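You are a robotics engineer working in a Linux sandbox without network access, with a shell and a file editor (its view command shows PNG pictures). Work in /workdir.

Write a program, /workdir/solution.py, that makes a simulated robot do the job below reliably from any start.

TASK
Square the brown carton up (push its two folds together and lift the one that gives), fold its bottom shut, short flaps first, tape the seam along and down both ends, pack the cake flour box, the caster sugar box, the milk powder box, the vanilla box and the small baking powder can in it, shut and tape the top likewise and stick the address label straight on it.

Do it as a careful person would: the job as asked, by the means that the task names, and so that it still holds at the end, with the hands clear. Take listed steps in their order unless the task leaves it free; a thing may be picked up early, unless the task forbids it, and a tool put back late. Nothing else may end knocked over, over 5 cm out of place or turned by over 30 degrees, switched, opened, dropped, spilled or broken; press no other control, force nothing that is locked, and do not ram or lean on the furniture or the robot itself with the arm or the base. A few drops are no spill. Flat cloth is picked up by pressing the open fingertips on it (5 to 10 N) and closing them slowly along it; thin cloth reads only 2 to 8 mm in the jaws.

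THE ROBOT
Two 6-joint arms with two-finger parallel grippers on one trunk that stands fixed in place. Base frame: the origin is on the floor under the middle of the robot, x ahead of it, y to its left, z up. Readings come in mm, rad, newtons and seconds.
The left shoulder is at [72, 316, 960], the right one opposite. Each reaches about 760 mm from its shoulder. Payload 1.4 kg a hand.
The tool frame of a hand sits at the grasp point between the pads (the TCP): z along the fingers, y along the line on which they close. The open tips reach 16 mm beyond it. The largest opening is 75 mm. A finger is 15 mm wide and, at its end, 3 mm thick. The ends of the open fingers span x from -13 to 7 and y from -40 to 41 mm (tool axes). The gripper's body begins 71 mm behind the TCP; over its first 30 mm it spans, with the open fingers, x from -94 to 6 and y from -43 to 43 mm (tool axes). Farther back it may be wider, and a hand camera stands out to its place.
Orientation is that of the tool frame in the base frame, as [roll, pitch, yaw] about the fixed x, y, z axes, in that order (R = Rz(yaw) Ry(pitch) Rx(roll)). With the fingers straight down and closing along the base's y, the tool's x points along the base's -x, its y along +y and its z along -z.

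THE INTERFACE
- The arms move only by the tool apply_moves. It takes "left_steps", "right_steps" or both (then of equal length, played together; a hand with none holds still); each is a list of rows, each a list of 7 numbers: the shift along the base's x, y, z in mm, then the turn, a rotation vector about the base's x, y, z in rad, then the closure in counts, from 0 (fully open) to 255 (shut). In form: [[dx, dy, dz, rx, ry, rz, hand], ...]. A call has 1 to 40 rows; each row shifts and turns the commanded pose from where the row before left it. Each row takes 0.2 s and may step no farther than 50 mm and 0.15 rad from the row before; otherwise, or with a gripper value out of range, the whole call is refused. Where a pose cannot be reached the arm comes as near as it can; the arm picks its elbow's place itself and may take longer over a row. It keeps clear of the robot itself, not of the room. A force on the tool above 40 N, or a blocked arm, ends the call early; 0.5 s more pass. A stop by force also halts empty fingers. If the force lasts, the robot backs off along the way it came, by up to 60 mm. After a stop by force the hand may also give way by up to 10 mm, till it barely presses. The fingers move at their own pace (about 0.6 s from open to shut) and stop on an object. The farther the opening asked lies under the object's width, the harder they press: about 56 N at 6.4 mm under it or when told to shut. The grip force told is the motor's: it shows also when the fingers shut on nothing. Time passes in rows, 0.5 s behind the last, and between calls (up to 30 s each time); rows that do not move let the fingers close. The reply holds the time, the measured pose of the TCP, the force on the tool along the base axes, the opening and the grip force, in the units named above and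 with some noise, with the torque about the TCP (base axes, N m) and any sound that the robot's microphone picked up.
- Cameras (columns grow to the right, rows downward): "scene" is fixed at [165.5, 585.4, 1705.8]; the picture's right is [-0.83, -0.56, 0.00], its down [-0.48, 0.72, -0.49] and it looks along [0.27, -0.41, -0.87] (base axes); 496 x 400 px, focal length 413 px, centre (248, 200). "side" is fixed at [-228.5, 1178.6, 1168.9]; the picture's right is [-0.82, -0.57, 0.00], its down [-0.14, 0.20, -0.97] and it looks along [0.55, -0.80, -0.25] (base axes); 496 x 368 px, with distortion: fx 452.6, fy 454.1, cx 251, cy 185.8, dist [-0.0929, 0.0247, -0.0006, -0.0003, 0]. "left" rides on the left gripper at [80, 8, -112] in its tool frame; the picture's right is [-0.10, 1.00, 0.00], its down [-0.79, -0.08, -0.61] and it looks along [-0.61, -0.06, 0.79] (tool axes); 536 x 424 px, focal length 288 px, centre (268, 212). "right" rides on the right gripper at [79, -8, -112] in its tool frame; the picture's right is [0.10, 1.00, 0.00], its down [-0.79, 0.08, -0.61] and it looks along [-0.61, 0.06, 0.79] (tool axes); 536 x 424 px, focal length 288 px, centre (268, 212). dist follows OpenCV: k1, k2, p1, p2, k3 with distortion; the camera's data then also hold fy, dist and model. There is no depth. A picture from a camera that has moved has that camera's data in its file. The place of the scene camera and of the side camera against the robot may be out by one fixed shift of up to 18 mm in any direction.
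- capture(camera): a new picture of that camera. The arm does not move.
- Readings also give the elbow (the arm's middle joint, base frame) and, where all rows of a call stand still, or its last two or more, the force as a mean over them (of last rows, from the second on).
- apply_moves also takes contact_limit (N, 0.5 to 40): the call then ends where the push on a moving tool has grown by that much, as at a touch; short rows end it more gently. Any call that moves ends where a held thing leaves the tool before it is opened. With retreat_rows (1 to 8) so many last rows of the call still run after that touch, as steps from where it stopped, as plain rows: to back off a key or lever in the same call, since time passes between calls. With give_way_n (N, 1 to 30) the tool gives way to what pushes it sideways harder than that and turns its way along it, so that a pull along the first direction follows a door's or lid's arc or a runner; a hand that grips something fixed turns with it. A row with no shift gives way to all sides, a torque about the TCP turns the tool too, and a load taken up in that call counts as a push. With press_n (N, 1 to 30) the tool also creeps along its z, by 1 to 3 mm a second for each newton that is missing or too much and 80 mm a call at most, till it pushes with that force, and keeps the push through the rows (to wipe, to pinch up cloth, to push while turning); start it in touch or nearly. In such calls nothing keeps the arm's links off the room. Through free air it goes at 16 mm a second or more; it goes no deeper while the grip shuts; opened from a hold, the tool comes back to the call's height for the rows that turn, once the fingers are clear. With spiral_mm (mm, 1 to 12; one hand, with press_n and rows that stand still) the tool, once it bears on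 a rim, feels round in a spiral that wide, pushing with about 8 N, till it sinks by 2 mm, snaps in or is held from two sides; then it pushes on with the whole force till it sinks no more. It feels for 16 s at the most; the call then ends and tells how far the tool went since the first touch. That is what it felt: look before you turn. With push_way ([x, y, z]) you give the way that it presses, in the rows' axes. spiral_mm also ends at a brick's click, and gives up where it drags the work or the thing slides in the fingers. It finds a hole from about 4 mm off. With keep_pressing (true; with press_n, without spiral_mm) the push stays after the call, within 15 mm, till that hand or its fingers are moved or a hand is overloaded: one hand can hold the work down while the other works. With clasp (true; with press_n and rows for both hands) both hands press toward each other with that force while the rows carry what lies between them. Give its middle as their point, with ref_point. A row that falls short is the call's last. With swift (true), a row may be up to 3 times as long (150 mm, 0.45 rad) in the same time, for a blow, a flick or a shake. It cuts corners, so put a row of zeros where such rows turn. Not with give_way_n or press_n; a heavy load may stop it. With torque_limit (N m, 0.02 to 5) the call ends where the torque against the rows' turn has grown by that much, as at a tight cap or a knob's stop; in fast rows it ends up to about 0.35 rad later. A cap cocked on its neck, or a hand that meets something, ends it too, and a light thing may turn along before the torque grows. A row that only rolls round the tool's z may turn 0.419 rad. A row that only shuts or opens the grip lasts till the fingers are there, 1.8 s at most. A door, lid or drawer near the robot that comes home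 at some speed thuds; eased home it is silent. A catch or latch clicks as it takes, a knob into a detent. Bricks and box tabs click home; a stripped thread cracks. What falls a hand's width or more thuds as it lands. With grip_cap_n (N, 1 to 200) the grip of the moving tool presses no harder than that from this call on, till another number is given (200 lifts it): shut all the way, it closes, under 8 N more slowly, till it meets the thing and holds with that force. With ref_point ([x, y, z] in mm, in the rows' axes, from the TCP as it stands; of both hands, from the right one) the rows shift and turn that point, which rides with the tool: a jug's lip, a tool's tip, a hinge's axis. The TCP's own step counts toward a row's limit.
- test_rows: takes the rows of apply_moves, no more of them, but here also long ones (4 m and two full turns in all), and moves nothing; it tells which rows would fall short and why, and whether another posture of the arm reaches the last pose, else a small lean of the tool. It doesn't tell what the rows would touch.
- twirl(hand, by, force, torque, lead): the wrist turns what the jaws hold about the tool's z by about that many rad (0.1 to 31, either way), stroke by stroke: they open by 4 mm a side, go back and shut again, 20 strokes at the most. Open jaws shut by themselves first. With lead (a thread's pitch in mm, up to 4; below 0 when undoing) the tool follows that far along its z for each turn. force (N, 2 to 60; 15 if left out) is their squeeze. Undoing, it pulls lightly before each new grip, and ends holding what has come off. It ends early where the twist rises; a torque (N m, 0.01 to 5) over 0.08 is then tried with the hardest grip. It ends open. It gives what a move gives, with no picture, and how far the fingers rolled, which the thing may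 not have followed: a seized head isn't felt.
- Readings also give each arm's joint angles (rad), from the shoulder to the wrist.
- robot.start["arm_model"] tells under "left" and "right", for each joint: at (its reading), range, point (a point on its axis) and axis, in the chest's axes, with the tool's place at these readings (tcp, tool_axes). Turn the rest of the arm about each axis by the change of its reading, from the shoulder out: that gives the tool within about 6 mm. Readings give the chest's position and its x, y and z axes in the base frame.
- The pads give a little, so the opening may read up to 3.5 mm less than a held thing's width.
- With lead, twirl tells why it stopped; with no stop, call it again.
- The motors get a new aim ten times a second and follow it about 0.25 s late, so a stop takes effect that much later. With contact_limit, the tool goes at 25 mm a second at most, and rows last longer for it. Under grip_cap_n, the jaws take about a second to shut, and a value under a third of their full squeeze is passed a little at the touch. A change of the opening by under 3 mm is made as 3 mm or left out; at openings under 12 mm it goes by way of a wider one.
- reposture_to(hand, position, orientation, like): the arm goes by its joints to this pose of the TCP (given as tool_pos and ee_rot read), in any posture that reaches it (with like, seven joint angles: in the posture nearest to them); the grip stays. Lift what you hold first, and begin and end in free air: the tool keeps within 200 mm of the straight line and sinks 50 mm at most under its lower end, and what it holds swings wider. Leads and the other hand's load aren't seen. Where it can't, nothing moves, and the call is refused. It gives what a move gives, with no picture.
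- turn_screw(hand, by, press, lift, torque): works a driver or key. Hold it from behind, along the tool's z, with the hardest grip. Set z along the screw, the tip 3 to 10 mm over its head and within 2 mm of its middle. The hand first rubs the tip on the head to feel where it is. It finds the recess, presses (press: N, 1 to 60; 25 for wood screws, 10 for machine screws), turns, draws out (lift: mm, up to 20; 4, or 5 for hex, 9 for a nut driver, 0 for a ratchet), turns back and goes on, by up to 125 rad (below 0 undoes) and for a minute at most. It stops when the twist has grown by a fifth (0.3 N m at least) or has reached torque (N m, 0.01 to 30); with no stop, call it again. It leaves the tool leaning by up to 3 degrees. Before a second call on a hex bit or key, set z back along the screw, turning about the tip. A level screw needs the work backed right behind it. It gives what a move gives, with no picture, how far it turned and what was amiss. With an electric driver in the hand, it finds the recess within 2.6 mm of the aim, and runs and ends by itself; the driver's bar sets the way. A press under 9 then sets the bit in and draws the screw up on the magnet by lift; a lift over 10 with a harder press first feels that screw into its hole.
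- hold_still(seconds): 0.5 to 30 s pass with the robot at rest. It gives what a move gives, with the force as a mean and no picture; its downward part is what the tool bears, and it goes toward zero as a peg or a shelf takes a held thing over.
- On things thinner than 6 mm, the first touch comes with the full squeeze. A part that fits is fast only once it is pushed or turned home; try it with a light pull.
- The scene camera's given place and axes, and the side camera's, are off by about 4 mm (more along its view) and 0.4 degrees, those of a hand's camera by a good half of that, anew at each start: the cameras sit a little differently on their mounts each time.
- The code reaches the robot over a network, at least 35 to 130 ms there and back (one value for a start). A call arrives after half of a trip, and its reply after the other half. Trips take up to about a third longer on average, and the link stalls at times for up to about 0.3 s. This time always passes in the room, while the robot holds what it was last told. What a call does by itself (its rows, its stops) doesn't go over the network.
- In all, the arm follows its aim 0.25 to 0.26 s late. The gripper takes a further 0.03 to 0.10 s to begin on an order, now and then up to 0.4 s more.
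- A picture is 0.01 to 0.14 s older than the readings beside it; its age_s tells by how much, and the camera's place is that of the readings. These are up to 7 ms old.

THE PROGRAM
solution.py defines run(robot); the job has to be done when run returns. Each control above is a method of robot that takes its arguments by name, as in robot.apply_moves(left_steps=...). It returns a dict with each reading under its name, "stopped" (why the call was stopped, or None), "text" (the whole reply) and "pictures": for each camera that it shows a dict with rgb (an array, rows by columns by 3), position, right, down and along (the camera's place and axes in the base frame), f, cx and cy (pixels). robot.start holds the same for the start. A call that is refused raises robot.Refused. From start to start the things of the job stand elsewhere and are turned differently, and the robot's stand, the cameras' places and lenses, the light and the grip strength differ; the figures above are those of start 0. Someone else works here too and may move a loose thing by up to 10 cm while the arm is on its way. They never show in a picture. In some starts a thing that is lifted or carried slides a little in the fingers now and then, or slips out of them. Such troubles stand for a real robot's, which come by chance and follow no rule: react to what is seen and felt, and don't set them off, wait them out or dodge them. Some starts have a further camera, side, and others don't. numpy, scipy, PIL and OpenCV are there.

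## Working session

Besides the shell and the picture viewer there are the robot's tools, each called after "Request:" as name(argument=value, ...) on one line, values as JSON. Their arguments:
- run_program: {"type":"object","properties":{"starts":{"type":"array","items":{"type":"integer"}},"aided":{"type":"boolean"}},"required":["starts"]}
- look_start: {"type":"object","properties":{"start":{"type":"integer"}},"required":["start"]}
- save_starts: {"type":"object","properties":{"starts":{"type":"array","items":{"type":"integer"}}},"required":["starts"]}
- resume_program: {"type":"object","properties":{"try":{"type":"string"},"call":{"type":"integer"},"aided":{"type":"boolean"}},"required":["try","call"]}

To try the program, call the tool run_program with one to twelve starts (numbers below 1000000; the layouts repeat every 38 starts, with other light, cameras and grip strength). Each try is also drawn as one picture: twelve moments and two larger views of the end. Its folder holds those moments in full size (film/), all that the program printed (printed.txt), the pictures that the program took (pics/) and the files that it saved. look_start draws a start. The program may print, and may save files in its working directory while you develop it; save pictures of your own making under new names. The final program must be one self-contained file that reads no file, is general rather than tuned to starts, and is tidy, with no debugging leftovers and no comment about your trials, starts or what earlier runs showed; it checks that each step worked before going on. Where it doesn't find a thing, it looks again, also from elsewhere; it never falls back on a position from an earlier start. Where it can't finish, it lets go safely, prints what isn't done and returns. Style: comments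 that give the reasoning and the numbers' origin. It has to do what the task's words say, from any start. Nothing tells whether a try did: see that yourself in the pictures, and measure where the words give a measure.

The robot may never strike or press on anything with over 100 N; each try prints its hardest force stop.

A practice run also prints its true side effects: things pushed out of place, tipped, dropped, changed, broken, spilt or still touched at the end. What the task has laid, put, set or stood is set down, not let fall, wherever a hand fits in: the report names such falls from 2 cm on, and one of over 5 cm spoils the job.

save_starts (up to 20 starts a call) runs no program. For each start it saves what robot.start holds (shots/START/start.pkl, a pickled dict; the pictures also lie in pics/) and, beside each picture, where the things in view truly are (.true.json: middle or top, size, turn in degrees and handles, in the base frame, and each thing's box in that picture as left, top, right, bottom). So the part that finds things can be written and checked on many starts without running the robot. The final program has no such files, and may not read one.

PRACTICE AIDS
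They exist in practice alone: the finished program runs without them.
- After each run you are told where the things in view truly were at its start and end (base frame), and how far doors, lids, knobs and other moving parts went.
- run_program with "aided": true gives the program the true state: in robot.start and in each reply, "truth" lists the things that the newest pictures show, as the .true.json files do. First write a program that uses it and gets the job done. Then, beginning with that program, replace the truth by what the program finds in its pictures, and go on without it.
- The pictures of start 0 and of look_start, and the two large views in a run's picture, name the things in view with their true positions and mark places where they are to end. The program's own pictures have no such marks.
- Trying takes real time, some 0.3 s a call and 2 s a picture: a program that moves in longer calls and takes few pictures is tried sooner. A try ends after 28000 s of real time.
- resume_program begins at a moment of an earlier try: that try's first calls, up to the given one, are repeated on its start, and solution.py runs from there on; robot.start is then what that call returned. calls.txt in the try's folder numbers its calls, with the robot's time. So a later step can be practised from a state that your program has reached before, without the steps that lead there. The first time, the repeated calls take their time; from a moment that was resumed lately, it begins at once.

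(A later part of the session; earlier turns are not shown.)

View /workdir/v/a.png

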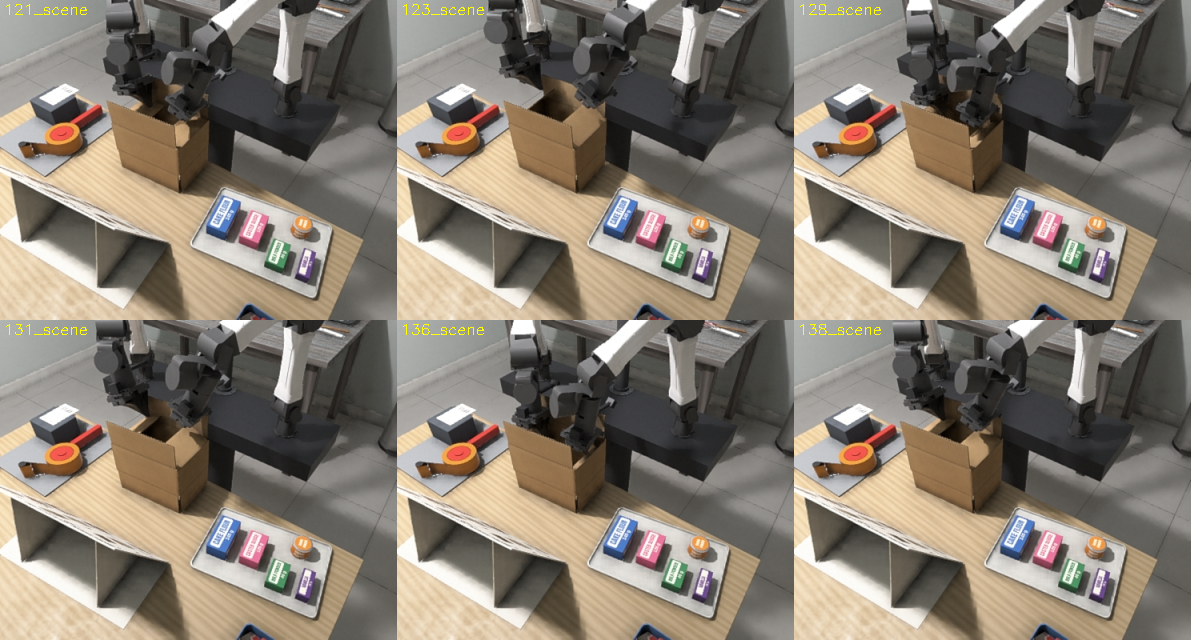

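```bash
cd /workdir; ls; ls src runs | head -80
```

```text
__pycache__
ba.py
ba_008_start3.pkl
ba_008_start36.pkl
big3.pkl
big36.pkl
boxfit.py
build.py
crop.py
dev.py
ex.py
g.py
gshape.py
kfit.py
kin.py
lib0.py
mock.py
montage.py
mv.py
pics
rect.py
runs
shots
sid.py
sid2.pkl
sid2.py
sol.py
solution.py
src
start0
t1.py
t2.py
t3.py
t4.py
t5.py
t6.py
t7.py
t7b.py
t8.py
t9.py
t_cal.py
truth.py
v
runs:
003_start36
004_start36
005_start36
006_start36
007_start36
008_start3
008_start36
009_start36
010_start36
011_start36
012_start36
013_start36
014_start36
015_start36
016_start36
017_start36
018_start36
019_start36
020_start36
021_start36
022_start36
023_start36
024_start36
025_start36
026_start36
027_start36
028_start36
029_start36

src:
a_base.py
b_robot.py
c_calib.py
d_carton.py
```

```bash
cd /workdir; cat src/a_base.py src/b_robot.py
```

```text
import cv2
import numpy as np
from scipy.optimize import least_squares
from scipy.spatial.transform import Rotation

# ----------------------------------------------------------------------------------------------
# Geometry. Lengths in mm; a pose is (point, rotation matrix) in the base frame.
# ----------------------------------------------------------------------------------------------
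X, Y, Z = np.eye(3)
LEFT, RIGHT = "left", "right"
SIDE = {LEFT: 1, RIGHT: -1}


class Trouble(Exception):
    """A step could not be brought about; the message says which."""


def vec(*values):
    return np.array(values, float)


def unit(v):
    return np.asarray(v, float) / np.linalg.norm(v)


def turned(rotvec):
    return cv2.Rodrigues(np.asarray(rotvec, float))[0]


def rot(axis, degrees):
    return turned(unit(axis) * np.radians(degrees))


def rotvec(R):
    return Rotation.from_matrix(R).as_rotvec()


def cross(a, b):
    return vec(a[1] * b[2] - a[2] * b[1], a[2] * b[0] - a[0] * b[2], a[0] * b[1] - a[1] * b[0])


def frame(z, x=None, y=None):
    """Axes with z as given, and x (or y) as near to the given direction as it can be."""
    z = unit(z)
    if y is None:
        y = cross(z, x)
    x = unit(cross(y, z))
    return np.column_stack([x, cross(z, x), z])


# ----------------------------------------------------------------------------------------------
# The arms. robot.start["arm_model"], turned back to all joints at zero, gives these figures.
# ----------------------------------------------------------------------------------------------
JOINT_RANGE = np.array([[-2.583, 3.019], [-1.536, 2.059], [0.035, 3.054],
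                        [-1.536, 1.536], [0.035, 3.107], [-2.059, 2.059]])
UPPER_ARM, FOREARM, FOREARM_KINK, WRIST_LINK = 264.0, np.hypot(245, 60), np.arctan2(60, 245), 74.0
WRIST_TO_TCP = vec(44, 0, 166.3)


def chain(hand, q):
    """Tool pose at joint angles q, and a point on each joint's axis with that axis."""
    s = SIDE[hand]
    out, across = vec(np.cos(q[0]), -s * np.sin(q[0]), 0), vec(s * np.sin(q[0]), np.cos(q[0]), 0)

    def leaning(angle):
        return out * np.sin(angle) + Z * np.cos(angle)

    foot = vec(60, 300 * s, 960)
    shoulder = foot + 20 * out
    elbow = shoulder + UPPER_ARM * leaning(q[1])
    knuckle = elbow + FOREARM * leaning(q[1] + q[2] - FOREARM_KINK)
    link, normal = leaning(q[1] + q[2] + q[3]), leaning(q[1] + q[2] + q[3] + np.pi / 2)
    wrist = knuckle + WRIST_LINK * link
    z = link * np.sin(q[4]) - s * across * np.cos(q[4])
    x = normal * np.cos(q[5]) - s * cross(z, normal) * np.sin(q[5])
    R = np.column_stack([x, cross(z, x), z])
    points = np.array([foot, shoulder, elbow, knuckle, wrist, wrist])
    axes = np.array([-s * Z, across, across, across, -s * normal, -s * z])
    return wrist + R @ WRIST_TO_TCP, R, points, axes


def pose_at(hand, q):
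    return chain(hand, q)[:2]


def joints_for(hand, p, R):
    """Joint angles for a tool pose, and the room (rad) left to the nearest limit; < 0: no reach."""
    s = SIDE[hand]
    wrist = p - R @ WRIST_TO_TCP - vec(60, 300 * s, 960)
    azimuth = np.arctan2(wrist[1], wrist[0])
    out = vec(np.cos(azimuth), np.sin(azimuth), 0)
    z = R[:, 2]
    pitch = np.arctan2(z @ out, z[2])
    if pitch < -1:
        pitch += 2 * np.pi
    normal = out * np.cos(pitch) - Z * np.sin(pitch)
    r, h = wrist @ out - 20 - WRIST_LINK * np.sin(pitch), wrist[2] - WRIST_LINK * np.cos(pitch)
    span = np.hypot(r, h)
    bend = np.arccos(np.clip((span ** 2 - UPPER_ARM ** 2 - FOREARM ** 2) / (2 * UPPER_ARM * FOREARM), -1, 1))
    q2 = np.arctan2(r, h) - np.arctan2(FOREARM * np.sin(bend), UPPER_ARM + FOREARM * np.cos(bend))
    q3 = bend + FOREARM_KINK
    q = vec(-s * azimuth, q2, q3, pitch - q2 - q3, np.arccos(np.clip(-s * (z @ cross(Z, out)), -1, 1)),
            -s * np.arctan2(-(R[:, 1] @ normal), R[:, 0] @ normal))
    # The last 8 mm before the arm is stretched straight count as out of reach.
    room = min((q - JOINT_RANGE[:, 0]).min(), (JOINT_RANGE[:, 1] - q).min(), (UPPER_ARM + FOREARM - 8 - span) / 100)
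    return q, room


def torques(hand, q, force, at):
    """Joint torques (N m) from a force (N) at a point given in tool axes."""
    p, R, points, axes = chain(hand, q)
    return np.einsum("ij,ij->i", np.cross((p + R @ at - points) / 1000, force), axes)


def own_weight(hand, q):
    """Joint torques (N m) from the links' weight; the masses (kg) are those usual for such an arm."""
    p, R, points, axes = chain(hand, q)
    links = [(1.24, (points[1] + points[2]) / 2), (0.85, (points[2] + points[3]) / 2),
             (0.46, 0.2 * points[3] + 0.8 * points[4]), (0.35, points[4] + 35 * R[:, 2]),
             (0.70, p + R @ vec(-40, 0, -85))]
    total = np.zeros(6)
    for k, (mass, centre) in enumerate(links):
        lever = (centre - points[:k + 2]) / 1000
        total[:k + 2] += 9.81 * mass * (lever[:, 0] * axes[:k + 2, 1] - lever[:, 1] * axes[:k + 2, 0])
    return total


class View:
    """A picture with the pose of its camera (axes: right, down, along)."""

    def __init__(self, picture):
        self.rgb = np.ascontiguousarray(picture["rgb"])
        self.p = vec(*picture["position"])
        self.R = Rotation.from_matrix(np.array([picture["right"], picture["down"], picture["along"]]).T).as_matrix()
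        self.f = picture["f"]
        # Pixel centres lie at whole numbers here, half a pixel off the camera's own count.
        self.centre = vec(picture["cx"], picture["cy"]) - 0.5
        self.free = np.ones(self.rgb.shape[:2], bool)
        self.hand = None

    def project(self, points):
        local = (np.asarray(points) - self.p) @ self.R
        return self.centre + self.f * local[..., :2] / np.maximum(local[..., 2:], 1.0)

    def rays(self, pixels):
        flat = (np.asarray(pixels, float) - self.centre) / self.f
        return np.concatenate([flat, np.ones(flat.shape[:-1] + (1,))], -1) @ self.R.T

    def on_level(self, pixels, z):
        rays = self.rays(pixels)
        return self.p + rays * ((z - self.p[2]) / np.minimum(rays[..., 2:], -1e-3))
# ----------------------------------------------------------------------------------------------
# Moving the soft arms to true poses.
# ----------------------------------------------------------------------------------------------
# A joint comes to rest this far behind its command (measured on free moves, rad).
FRICTION_LAG = np.radians([0.35, 0.75, 0.9, 0.85, 0.8, 0.65])
# Motor torque for each radian of lag (N m), from the lag under known loads.
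STIFFNESS = vec(80, 80, 80, 20, 10, 10)
# Give of the gears between a motor and its link (rad for each N m), from bundle-adjusted pictures.
GEAR_GIVE = np.radians([0.04, 0.04, 0.04, 0.35, 0.8, 0.5])
OPEN, SHUT = 0, 255


def jaws(width):
    """The closure in counts for an opening in mm."""
    return int(round(255 * (1 - np.clip(width, 0, 75) / 75)))


class Arm:
    """What is known of one arm: how its true joints differ from the read ones, and its command."""

    def __init__(self, hand, reading):
        self.hand = hand
        self.offset = np.zeros(6)    # true minus read joint angles, found from pictures
        self.give = GEAR_GIVE.copy()
        self.mount = np.zeros(6)     # error of the camera's stated place (mm) and turn (rad), tool axes
        self.bias = np.zeros(6)      # lag that friction and load don't explain, learnt while moving
        self.way = np.zeros(6)       # the direction in which each joint moved last
        self.load = (0.0, np.zeros(3))    # weight (N) in the hand and its centre in tool axes
        self.push = (np.zeros(3), np.zeros(3))    # force (N) that it is to exert, at a point in tool axes
        self.grip = jaws(reading[hand + "_grip_width"])
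        self.read(reading)
        self.command = self.read_pose
        self.aim = self.pose()

    def read(self, reading):
        h = self.hand
        self.read_pose = (vec(*reading[h + "_tool_pos"]), Rotation.from_euler("xyz", reading[h + "_ee_rot"]).as_matrix())
        self.q = joints_for(h, *self.read_pose)[0]
        self.force = vec(*reading.get(h + "_mean force", reading[h + "_contact_force"]))
        self.twist = vec(*reading[h + "_torque"])
        self.width = reading[h + "_grip_width"]

    def load_torque(self, q):
        return torques(self.hand, q, -self.load[0] * Z, self.load[1]) - torques(self.hand, q, *self.push)

    def true_minus_read(self, q):
        return self.offset + self.give * (own_weight(self.hand, q) + self.load_torque(q))

    def pose(self):
        """The true pose of the tool."""
        return pose_at(self.hand, self.q + self.true_minus_read(self.q))

    def point(self, in_tool):
        p, R = self.pose()
        return p + R @ in_tool

    def reading_for(self, pose):
        """The joint readings at which the tool truly has this pose."""
        q = joints_for(self.hand, *pose)[0]
        return q - self.true_minus_read(q)

    def room(self, pose):
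        return joints_for(self.hand, *pose_at(self.hand, self.reading_for(pose)))[1]

    def command_for(self, q):
        return q + self.bias + self.way * FRICTION_LAG - self.load_torque(q) / STIFFNESS

    def row_to(self, command):
        (p0, R0), (p1, R1) = self.command, command
        self.command = command
        return [*map(float, p1 - p0), *map(float, rotvec(R1 @ R0.T)), self.grip]


def between(a, b, t):
    return a[0] + (b[0] - a[0]) * t, turned(rotvec(b[1] @ a[1].T) * t) @ a[1]


class Robot:
    """Both arms, moved along true poses."""

    def __init__(self, link):
        self.link = link
        self.arm = {hand: Arm(hand, link.start) for hand in SIDE}
        self.reading = link.start

    def send(self, rows, **options):
        """Play rows for one hand or both; False if a force stopped them."""
        count = len(next(iter(rows.values())))
        for first in range(0, count, 40):
            steps = {hand + "_steps": r[first:first + 40] for hand, r in rows.items()}
            self.reading = self.link.apply_moves(**steps, **options)
            for arm in self.arm.values():
                arm.read(self.reading)
            if self.reading["stopped"]:
                for hand in rows:
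                    arm = self.arm[hand]
                    arm.command, arm.aim = arm.read_pose, arm.pose()
                return False
        return True

    def follow(self, paths, speed=150.0, wait=0, **options):
        """Lead the hands through their lists of poses (of equal length) in straight lines.

        speed is in mm/s; a radian of turn counts as 250 mm. wait rows stand still at the end.
        """
        poses = {hand: [] for hand in paths}
        last = {hand: self.arm[hand].aim for hand in paths}
        for step in zip(*paths.values()):
            far = max(max(np.linalg.norm(pose[0] - last[hand][0]), 250 * np.linalg.norm(rotvec(pose[1] @ last[hand][1].T)))
                      for hand, pose in zip(paths, step))
            count = max(1, int(np.ceil(far / min(0.2 * speed, 32.0) - 0.1)))
            for hand, pose in zip(paths, step):
                poses[hand] += [between(last[hand], pose, (k + 1) / count) for k in range(count)]
                last[hand] = pose
        for hand in paths:
            for pose in poses[hand]:
                if self.arm[hand].room(pose) < -0.03:
                    raise Trouble(f"the {hand} arm cannot reach {np.round(pose[0])}")
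        commands = {}
        for hand in paths:
            arm = self.arm[hand]
            turning_point = arm.reading_for(arm.aim)
            commands[hand] = []
            for pose in poses[hand] + poses[hand][-1:] * wait:
                q = arm.reading_for(pose)
                # The allowance for friction swings over as a joint turns back, within 0.4 degrees.
                arm.way = np.clip(arm.way + (q - turning_point) / 0.0035, -1, 1)
                turning_point = q
                commands[hand].append(pose_at(hand, np.clip(arm.command_for(q), *(JOINT_RANGE + [0.01, -0.01]).T)))
            arm.aim = poses[hand][-1]
        return self.play(commands, **options)

    def play(self, commands, **options):
        """Send commanded poses as rows, splitting steps over the limits of 50 mm and 0.15 rad."""
        rows = {hand: [] for hand in commands}
        for step in zip(*commands.values()):
            starts = [self.arm[hand].command for hand in commands]
            parts = int(max(max(np.linalg.norm(b[0] - a[0]) / 49, np.linalg.norm(rotvec(b[1] @ a[1].T)) / 0.148)
                            for a, b in zip(starts, step))) + 1
            for hand, a, b in zip(commands, starts, step):
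                rows[hand] += [self.arm[hand].row_to(between(a, b, (k + 1) / parts)) for k in range(parts)]
        return self.send(rows, **options)

    def line(self, hand, p=None, R=None, **options):
        aim = self.arm[hand].aim
        return self.follow({hand: [(aim[0] if p is None else p, aim[1] if R is None else R)]}, **options)

    def shift(self, hand, by, **options):
        return self.line(hand, self.arm[hand].aim[0] + by, **options)

    def arc(self, hand, pose, start=None, count=6):
        """Poses on the way that turns all joints evenly, which stays within their ranges."""
        q0, q1 = (joints_for(hand, *end)[0] for end in (start or self.arm[hand].aim, pose))
        return [pose_at(hand, q0 + (q1 - q0) * k / count) for k in range(1, count)] + [pose]

    def swing(self, goals, **options):
        return self.follow({hand: self.arc(hand, pose) for hand, pose in goals.items()}, **options)

    def settle(self, *hands, within=1.5, tries=3):
        """In free air: nudge the joints that friction has left off their aim."""
        for _ in range(tries):
            commands = {}
            for hand in hands:
                arm = self.arm[hand]
                p, R = arm.pose()
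                if max(np.linalg.norm(p - arm.aim[0]), 120 * np.linalg.norm(rotvec(R @ arm.aim[1].T))) < within:
                    continue
                q = arm.reading_for(arm.aim)
                error = q - arm.q
                off = np.abs(error) > np.radians([0.1, 0.12, 0.12, 0.25, 0.25, 0.4])
                onward = off & (error * arm.way > 0)
                arm.bias = np.clip(arm.bias + np.where(onward, 0.9 * error, 0.4 * error * off), -0.06, 0.06)
                arm.way = np.where(off & ~onward, 0.8 * np.sign(error), arm.way)
                commands[hand] = [pose_at(hand, arm.command_for(q))] * 2
            if not commands:
                return
            self.play(commands)

    def grip(self, closures, wait=2, **options):
        for hand, closure in closures.items():
            self.arm[hand].grip = closure
        return self.play({hand: [self.arm[hand].command] * wait for hand in closures}, **options)

    def look(self, hand):
        """A picture from a hand's camera, placed by the arm's true pose."""
        arm = self.arm[hand]
        view = View(self.link.capture(camera=hand)["pictures"][hand])
        p, R = arm.read_pose
        view.hand, view.q, view.torque = hand, arm.q, own_weight(hand, arm.q) + arm.load_torque(arm.q)
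        view.on_tool = R.T @ (view.p - p), R.T @ view.R
        view.free = clear_of_fingers(view.rgb.shape[:2], arm.width)
        place(view, arm)
        return view


def place(view, arm, play=0.0):
    """Set a hand picture's pose from its joint readings; play is an extra turn of each joint."""
    p, R = pose_at(view.hand, view.q + arm.offset + arm.give * view.torque + play)
    view.p = p + R @ (view.on_tool[0] + arm.mount[:3])
    view.R = R @ turned(arm.mount[3:]) @ view.on_tool[1]


def clear_of_fingers(shape, width):
    """Where a hand's picture is not hidden by its own gripper (outlines read off such pictures)."""
    hidden = np.zeros(shape, np.uint8)
    hidden[295:] = 1
    inward = 2.0 * (75 - width) / 2
    for side in (-1, 1):
        outline = [(76 - inward, 156), (58 - inward, 172), (58 - 1.3 * inward, 300), (250 - 2.2 * inward, 300)]
        cv2.fillConvexPoly(hidden, np.int32([(268 + side * u, v) for u, v in outline]), 1)
    return hidden == 0
```

```bash
cd /workdir; cat src/d_carton.py dev.py ex.py solution.py
```

```text
# ----------------------------------------------------------------------------------------------
# The carton: four walls round a parallelogram, and eight flaps. Sizes as measured in pictures.
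# ----------------------------------------------------------------------------------------------
LONG, WIDE, HIGH, FLAP, CARD = 220.0, 150.0, 101.0, 75.0, 3.5
BOTTOM, TOP = -1, 1
FRONT, BACK = "front", "back"
WALLS = (FRONT, RIGHT, BACK, LEFT)


class Carton:
    """Middle p, and axes R: along the seam (to the left), front to back wall, bottom to top.

    skew is the angle by which the end walls have risen from flat (90 degrees: square), and flaps
    holds how far each (end, wall) flap is folded in (90 degrees: shut).
    """

    def __init__(self, p, R, skew=90.0, flaps=None):
        self.p, self.R, self.skew = p, R, skew
        self.flaps = dict(flaps or {(end, wall): 0.0 for end in (BOTTOM, TOP) for wall in WALLS})

    def wall(self, name):
        """The middle of a wall's inner face, its outward normal, its direction and its width."""
        along, across, up = self.R.T
        rising = across * np.sin(np.radians(self.skew)) - along * np.cos(np.radians(self.skew))
        if name in SIDE:
            return self.p + SIDE[name] * LONG / 2 * along, SIDE[name] * cross(rising, up), rising, WIDE
        s = 1 if name == BACK else -1
        return self.p + s * WIDE / 2 * rising, s * across, along, LONG

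    def hinge(self, end, name):
        """The middle of a flap's crease; the short flaps' lies one card's thickness farther in."""
        return self.wall(name)[0] + end * (HIGH / 2 - CARD * (name in SIDE)) * self.R[:, 2]

    def flap(self, end, name, angle=None):
        """The way from a flap's crease to its free edge, and its outward normal."""
        angle = np.radians(self.flaps[end, name] if angle is None else angle)
        out, up = self.wall(name)[1], end * self.R[:, 2]
        return up * np.cos(angle) - out * np.sin(angle), out * np.cos(angle) + up * np.sin(angle)
import sys,pickle,os,glob,time,copy
import numpy as np
np.set_printoptions(precision=1,suppress=True,linewidth=170)
import sol
from sol import *
KNOWN=('clock','left_','right_','chest','left joints allow','right joints allow')
class Link:
    def __init__(s,robot,n=0): s.r=robot; s.start=robot.start; s.n=n; s.truth={}; s.clock=robot.start.get('clock',0)
    def __getattr__(s,name):
        f=getattr(s.r,name)
        def call(**kw):
            r=f(**kw); s.n+=1; s.clock=r.get('clock',s.clock)
            if r.get('truth'): s.truth={t['name']:t for t in r['truth']}
            if name!='capture':
                x=[l for l in r['text'].split('\n') if not l.startswith(KNOWN)]
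                if x: print('   !',s.n,name,' | '.join(x)[:230])
            return r
        return call
def begin(robot,frm=None,tag=None):
    sys.stdout=open('log.txt','w',buffering=1)
    if frm is None:
        r=Robot(Link(robot)); return r,{}
    d=sorted(glob.glob(f'/workdir/runs/{frm}*'))[-1]
    n,arms,st=pickle.load(open(f'{d}/ck_{tag}.pkl','rb'))
    L=Link(robot,n); r=Robot.__new__(Robot); r.link=L; r.arm=arms; r.reading=robot.start
    for h,a in arms.items():
        for k,val in Arm(h,pickle.load(open('/workdir/shots/0/start.pkl','rb'))).__dict__.items(): a.__dict__.setdefault(k,val)
        if h+'_tool_pos' in robot.start:
            old=a.read_pose[0]; a.read(robot.start)
            if np.linalg.norm(old-a.read_pose[0])>2: print('RESUME MISMATCH',h,old,a.read_pose[0])
            assert np.linalg.norm(old-a.read_pose[0])<8
    return r,st
def ck(r,tag,st=None):
    r.grip({h:a.grip for h,a in r.arm.items()},wait=1)
    pickle.dump((r.link.n,r.arm,st or {}),open(f'ck_{tag}.pkl','wb')); print('== CK',tag,'call',r.link.n,'t',r.link.clock)
def show(r,h,tag=''):
    a=r.arm[h]; p,R=a.pose()
    print(f"{tag} {h[0]} p={p} err={p-a.aim[0]} rot={np.degrees(rotvec(R@a.aim[1].T))} F={a.force} w={a.width}")
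def state(r,tag='',cams=('scene',)):
    T={}
    for c in cams: r.link.capture(camera=c); T.update(r.link.truth)
    c=T.get('brown carton',{}); ins=T.get('brown carton inside',{})
    print(tag,f'#{r.link.n} carton',c.get('centre'),c.get('yaw'),c.get('tilt'),'in',ins.get('top'),' '.join(''.join(w[0] for w in n.split()[2:])+'=%g'%t['now'] for n,t in sorted(T.items()) if 'now' in t))
    return T

_look=Robot.look
def look(self,hand,*a,**k):
    v=_look(self,hand,*a,**k); v.truth=dict(getattr(self.link,'truth',{})); v.tool=self.arm[hand].pose(); v.n=getattr(self.link,'n',0)
    pickle.dump(v,open(f'view_{v.n:04d}.pkl','wb')); return v
Robot.look=look

_send=Robot.send
def send(self,rows,**k):
    ok=_send(self,rows,**k)
    with open('lag.pkl','ab') as f:
        for h in rows:
            a=self.arm[h]; pickle.dump((h,a.q,joints_for(h,*a.command)[0],a.force,a.twist),f)
    return ok
Robot.send=send

def wall(T):
    for n in ('left wall','right wall'):
        if 'brown carton '+n in T: return T['brown carton '+n]['now']
    if 'brown carton back wall' in T: return 180-T['brown carton back wall']['now']
def peek(r,cams=('scene',)):
    T={}
    for c in cams: r.link.capture(camera=c); T.update(r.link.truth)
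    return T

SHIFT=vec(16,11,0)
def carton_truth(r,guess,cams=('scene',),tag=''):
    T=peek(r,cams); obs=[]
    c=copy.deepcopy(guess); w=wall(T)
    if w is not None: c.skew=w
    for n,t in T.items():
        k=n.split()
        if n.endswith('flap'): key=(TOP if k[3]=='top' else BOTTOM,k[2]); c.flaps[key]=t['now']; obs.append((key,vec(*t['pivot'])-SHIFT))
    def res(x):
        d=Carton(x[:3],turned(x[3:6])@guess.R,c.skew); o=[d.hinge(*k)+1.75*d.wall(k[1])[1]-p for k,p in obs]
        f=d.wall(FRONT)[0]-1.75*d.R[:,1]
        if 'brown carton' in T: o.append(f-vec(*T['brown carton']['centre'])+SHIFT)
        if 'brown carton inside' in T: o.append(f+76.5*d.R[:,1]-44.5*d.R[:,2]-vec(*T['brown carton inside']['top'])+SHIFT)
        return np.r_[np.ravel(o),x[3:6]*.5]
    s=least_squares(res,np.r_[guess.p,0,0,0]); c.p,c.R=s.x[:3],turned(s.x[3:6])@guess.R
    print(tag,f'#{r.link.n} p',c.p,'along az %.0f el %.0f'%(np.degrees(np.arctan2(c.R[1,0],c.R[0,0])),np.degrees(np.arcsin(c.R[2,0]))),'top pitch %.0f'%np.degrees(np.arctan2(c.R[2,2],c.R[:,2]@cross(c.R[:,0],Z))),'skew',c.skew if w is not None else '?',' '.join(f"{'t' if k[0]>0 else 'b'}{k[1][0]}={c.flaps[k]:.0f}" for k,_ in obs if abs(c.flaps[k])>1),'res %.1f/%d'%(np.abs(s.fun).max(),len(obs)))
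    return c
from dev import *
def square(r,C,u,along=-25,wr=7):
    v=cross(Z,u); C=C+along*u; A=C+110*v; Cc=C-260*v; yaw=np.degrees(np.arctan2(u[1],u[0]))
    R={h:rot(u,-s*35)@pointing(33,yaw,0) for h,s in SIDE.items()}
    w={LEFT:0,RIGHT:wr}
    tip={h:vec(7,-s*(3+w[h]/2),16) for h,s in SIDE.items()}
    hz={h:(w[h]+6)*np.sin(np.radians(35)) for h in SIDE}
    at=lambda h,p:(p-R[h]@tip[h],R[h])
    now=lambda h:r.arm[h].point(tip[h])
    def go(a,b,**k): r.follow({LEFT:[at(LEFT,a)],RIGHT:[at(RIGHT,b)]},**k)
    def push(F,d=v):
        for h,s in SIDE.items(): r.arm[h].push=(-s*F*d,tip[h])
    def tell(t): print(t,now(LEFT),now(RIGHT),'d',round(np.linalg.norm(now(LEFT)-now(RIGHT)),1),'F',r.arm[RIGHT].force,'wall',wall(peek(r)))
    for h in SIDE: r.arm[h].grip=jaws(w[h])
    a,c=A+hz[LEFT]*Z,Cc+hz[RIGHT]*Z
    r.swing({LEFT:at(LEFT,a+9*v+90*Z),RIGHT:at(RIGHT,c-14*v+90*Z)})
    go(a+9*v+18*Z,c-14*v+18*Z,speed=80,wait=1); r.settle(*SIDE,tries=2)
    go(a+9*v-4*Z,c-14*v-4*Z,speed=40,wait=1); tell('touch')
    a=now(LEFT); c[2]=now(RIGHT)[2]; span=lambda:np.linalg.norm(now(LEFT)-now(RIGHT))
    r.line(RIGHT,*at(RIGHT,c-14*v+2*Z),speed=30,wait=1); r.settle(RIGHT,within=1,tries=2); tell('hover')
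    c=c+v*((a-c)@v-370)
    for k in range(3):
        r.line(RIGHT,*at(RIGHT,c+8*v+(2+2*k)*Z),speed=30,wait=1); tell('meet')
        if span()<374: break
    a,z=now(LEFT),c[2]; c=now(RIGHT); c[2]=z
    push(4); go(a-3*Z,c-3*Z,wait=1); tell('push')
    assert 365<span()<375
    push(9); go(a-3*Z,c-2*Z,wait=1); tell('push')
    assert 365<span()<375
    span0=span(); a,c=now(LEFT),now(RIGHT); v=unit((a-c)*[1,1,0]); B=c+150*v-5.2*Z
    def corner(t): t=np.radians(t); return B+150*(-v*np.cos(t)+Z*np.sin(t))
    last=2
    for th,F in ((4,15),(9,20),(24,16),(45,6),(70,3),(100,3)):
        push(F,unit(a-corner(th)))
        ts=np.linspace(last,th,2+int((th-last)/12))[1:]; last=th
        r.follow({LEFT:[at(LEFT,a-2*Z)]*len(ts),RIGHT:[at(RIGHT,corner(t)) for t in ts]},speed=60,wait=1); tell('th%d'%th)
        if th<=24: assert span()>span0-20
        if th==24: assert span()<span0-4
    return dict(a=a,B=B,v=v,u=cross(v,Z),R=R,tip=tip)

def gun_truth(r,cams=('scene','right')):
    g=peek(r,cams)['red tape gun']; return vec(*g['centre']),rot(Z,g['yaw'])
def grasp_pose(G,flip,beta=0,ga=-72):
    o,Rg=G; a,b,c=Rg.T
    return o+Rg@vec(ga,-17,0),frame(-c*np.cos(np.radians(beta))+a*np.sin(np.radians(beta)),y=-b if flip else b)
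def take(r,P,w=50):
    r.arm[RIGHT].grip=jaws(w)
    r.swing({RIGHT:(P[0]+90*Z,P[1])},speed=220); r.line(RIGHT,P[0]+30*Z,wait=1); r.settle(RIGHT,tries=2)
    r.line(RIGHT,P[0],speed=80,wait=1); r.grip({RIGHT:SHUT},wait=5); show(r,RIGHT,'gripped')
def pivot(G,deg):
    o,Rg=G; c=o+Rg@vec(34,7.5,0); Q=rot(Z,deg); return c+Q@(o-c),Q@Rg
def regrasp(r):
    G=gun_truth(r); take(r,grasp_pose(G,0,10))
    turn=next(d for d in range(-30,-90,-2) if r.arm[RIGHT].room(grasp_pose(pivot(G,d),1))>.1); print('turn',turn)
    r.follow({RIGHT:[grasp_pose(pivot(G,d),0,10) for d in np.linspace(0,turn,8)[1:]]},speed=100,wait=1); show(r,RIGHT,'pivoted')
    r.grip({RIGHT:jaws(50)}); r.shift(RIGHT,90*Z)
    G2=gun_truth(r); print(G2[0],pivot(G,turn)[0],np.degrees(rotvec(G2[1])))
    P=grasp_pose(G2,1); take(r,P)
    p,R=r.arm[RIGHT].pose(); G2=gun_truth(r,('scene',))
    return R.T@(G2[0]-p),R.T@G2[1]
SH=vec(16,11,0)
def gun_tool(hold,roller,az,psi):
    t=rot(Z,az)@X; a=-Z*np.cos(np.radians(psi))-t*np.sin(np.radians(psi)); b=-t*np.cos(np.radians(psi))+Z*np.sin(np.radians(psi))
    Rg=np.column_stack([a,b,cross(a,b)]); R=Rg@hold[1].T
    return roller-Rg@vec(141,-50,0)-R@hold[0],R
def leaning(h,along,lean,tilt):
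    u=cross(along,Z); yaw=np.degrees(np.arctan2(u[1],u[0]))
    return rot(along,-tilt)@rot(u,-SIDE[h]*lean)@pointing(0,yaw)
def tip_at(p,R,tip=vec(-3,0,16)): return p-R@tip,R
def overfold(r,c,goal=138):
    v=c.R[:,0]*[1,1,0]; v=unit(v); B=c.wall(FRONT)[0]-110*v; B[2]=743.5
    top=lambda t:B+150*(-v*np.cos(np.radians(t))+Z*np.sin(np.radians(t)))+3.5*Z+70*v
    R=leaning(LEFT,v,18,12); L=r.arm[LEFT]; tip=vec(7,3,16)
    L.push=(0*Z,tip); p,R0=L.aim
    r.follow({LEFT:[(p+20*v+10*Z,R0),(p+70*v+170*Z,R0),tip_at(top(c.skew)+30*Z,R,tip)]},wait=1); r.settle(LEFT,tries=1)
    r.line(LEFT,*tip_at(top(c.skew)-6*Z,R,tip),speed=50,wait=1); c=carton_truth(r,c,tag='on top'); print(L.point(tip),top(c.skew),L.force)
    r.arm[RIGHT].push=(0*Z,tip); r.follow({RIGHT:[(r.arm[RIGHT].aim[0]+d,r.arm[RIGHT].aim[1]) for d in (-25*v,-70*v+40*Z)]}); c=carton_truth(r,c,tag='right off')
    last=c.skew
    for th,dz in ((115,-6),(goal,-5),(115,-3),(95,0)):
        r.follow({LEFT:[tip_at(top(t)+dz*Z,R,tip) for t in np.linspace(last,th,4)[1:]]},speed=70,wait=1); last=th
        c=carton_truth(r,c,tag='th%d'%th); print(L.point(tip),L.force)
    r.shift(LEFT,40*Z,wait=2); return carton_truth(r,c,tag='free')
CT={h:vec(-3,-SIDE[h]*3,16) for h in SIDE}
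def clasp_poses(G,along,tilt,gap,lean=38):
    return {h:tip_at(G+SIDE[h]*(113.5+gap)*along,leaning(h,along,lean,tilt),CT[h]) for h in SIDE}
def both(r,poses,**k): return r.follow({h:[P[h] for P in poses] for h in SIDE},**k)
def tips(r): return [r.arm[h].point(CT[h]) for h in SIDE]
def clasp(r,G,along,tilt,top,F=5):
    for h in SIDE: r.arm[h].grip=SHUT
    r.swing(clasp_poses(G*[1,1,0]+top*Z,along,tilt/2,35),speed=200)
    both(r,[clasp_poses(G,along,tilt,22)],wait=1); r.settle(*SIDE,tries=1)
    both(r,[clasp_poses(G,along,tilt,-8)],speed=40,wait=1); a,b=tips(r); print('meet',a,b,(a-b)@along)
    for h in SIDE: r.arm[h].push=(-SIDE[h]*F*along,CT[h])
    both(r,[clasp_poses(G,along,tilt,-4)],speed=40,wait=2); a,b=tips(r); print('clasp',a,b,(a-b)@along,r.arm[LEFT].force,r.arm[RIGHT].force)
def short_flaps(r,c,end,deep,frm=0):
    along=unit(c.R[:,0]*[1,1,0]); near=-cross(along,Z)
    def P(phi,gap=0):
        o={}
        for h in SIDE:
            way,n=c.flap(end,h,phi); d=c.wall(h)[2]
            p=c.hinge(end,h)+56*way+(3.5+gap)*n+d*np.sign(d@near)*36
            o[h]=tip_at(p,leaning(h,along,np.interp(phi,(0,90,150),(32,22,4)),8),CT[h])
        return o
    r.swing(P(frm,22),speed=150); r.settle(*SIDE,tries=1)
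    both(r,[P(f) for f in np.linspace(frm,deep,9)],speed=90,wait=2); d=carton_truth(r,c,tag='deep%d'%deep); print(tips(r))
    rest=.62*(deep-11)
    both(r,[P(f) for f in np.linspace(deep,rest,5)[1:]]+[P(rest,30)],speed=90,wait=2); return carton_truth(r,d,tag='rest')
import sys; sys.path.insert(0,'/workdir')
from ex import *
def run(robot):
    r,st=begin(robot,'028','stood'); c=st['c']; frm=0
    for deep in (100,135,155):
        c=st['c']=short_flaps(r,c,BOTTOM,deep,frm); frm=.62*(deep-11); ck(r,'s%d'%deep,st)
```

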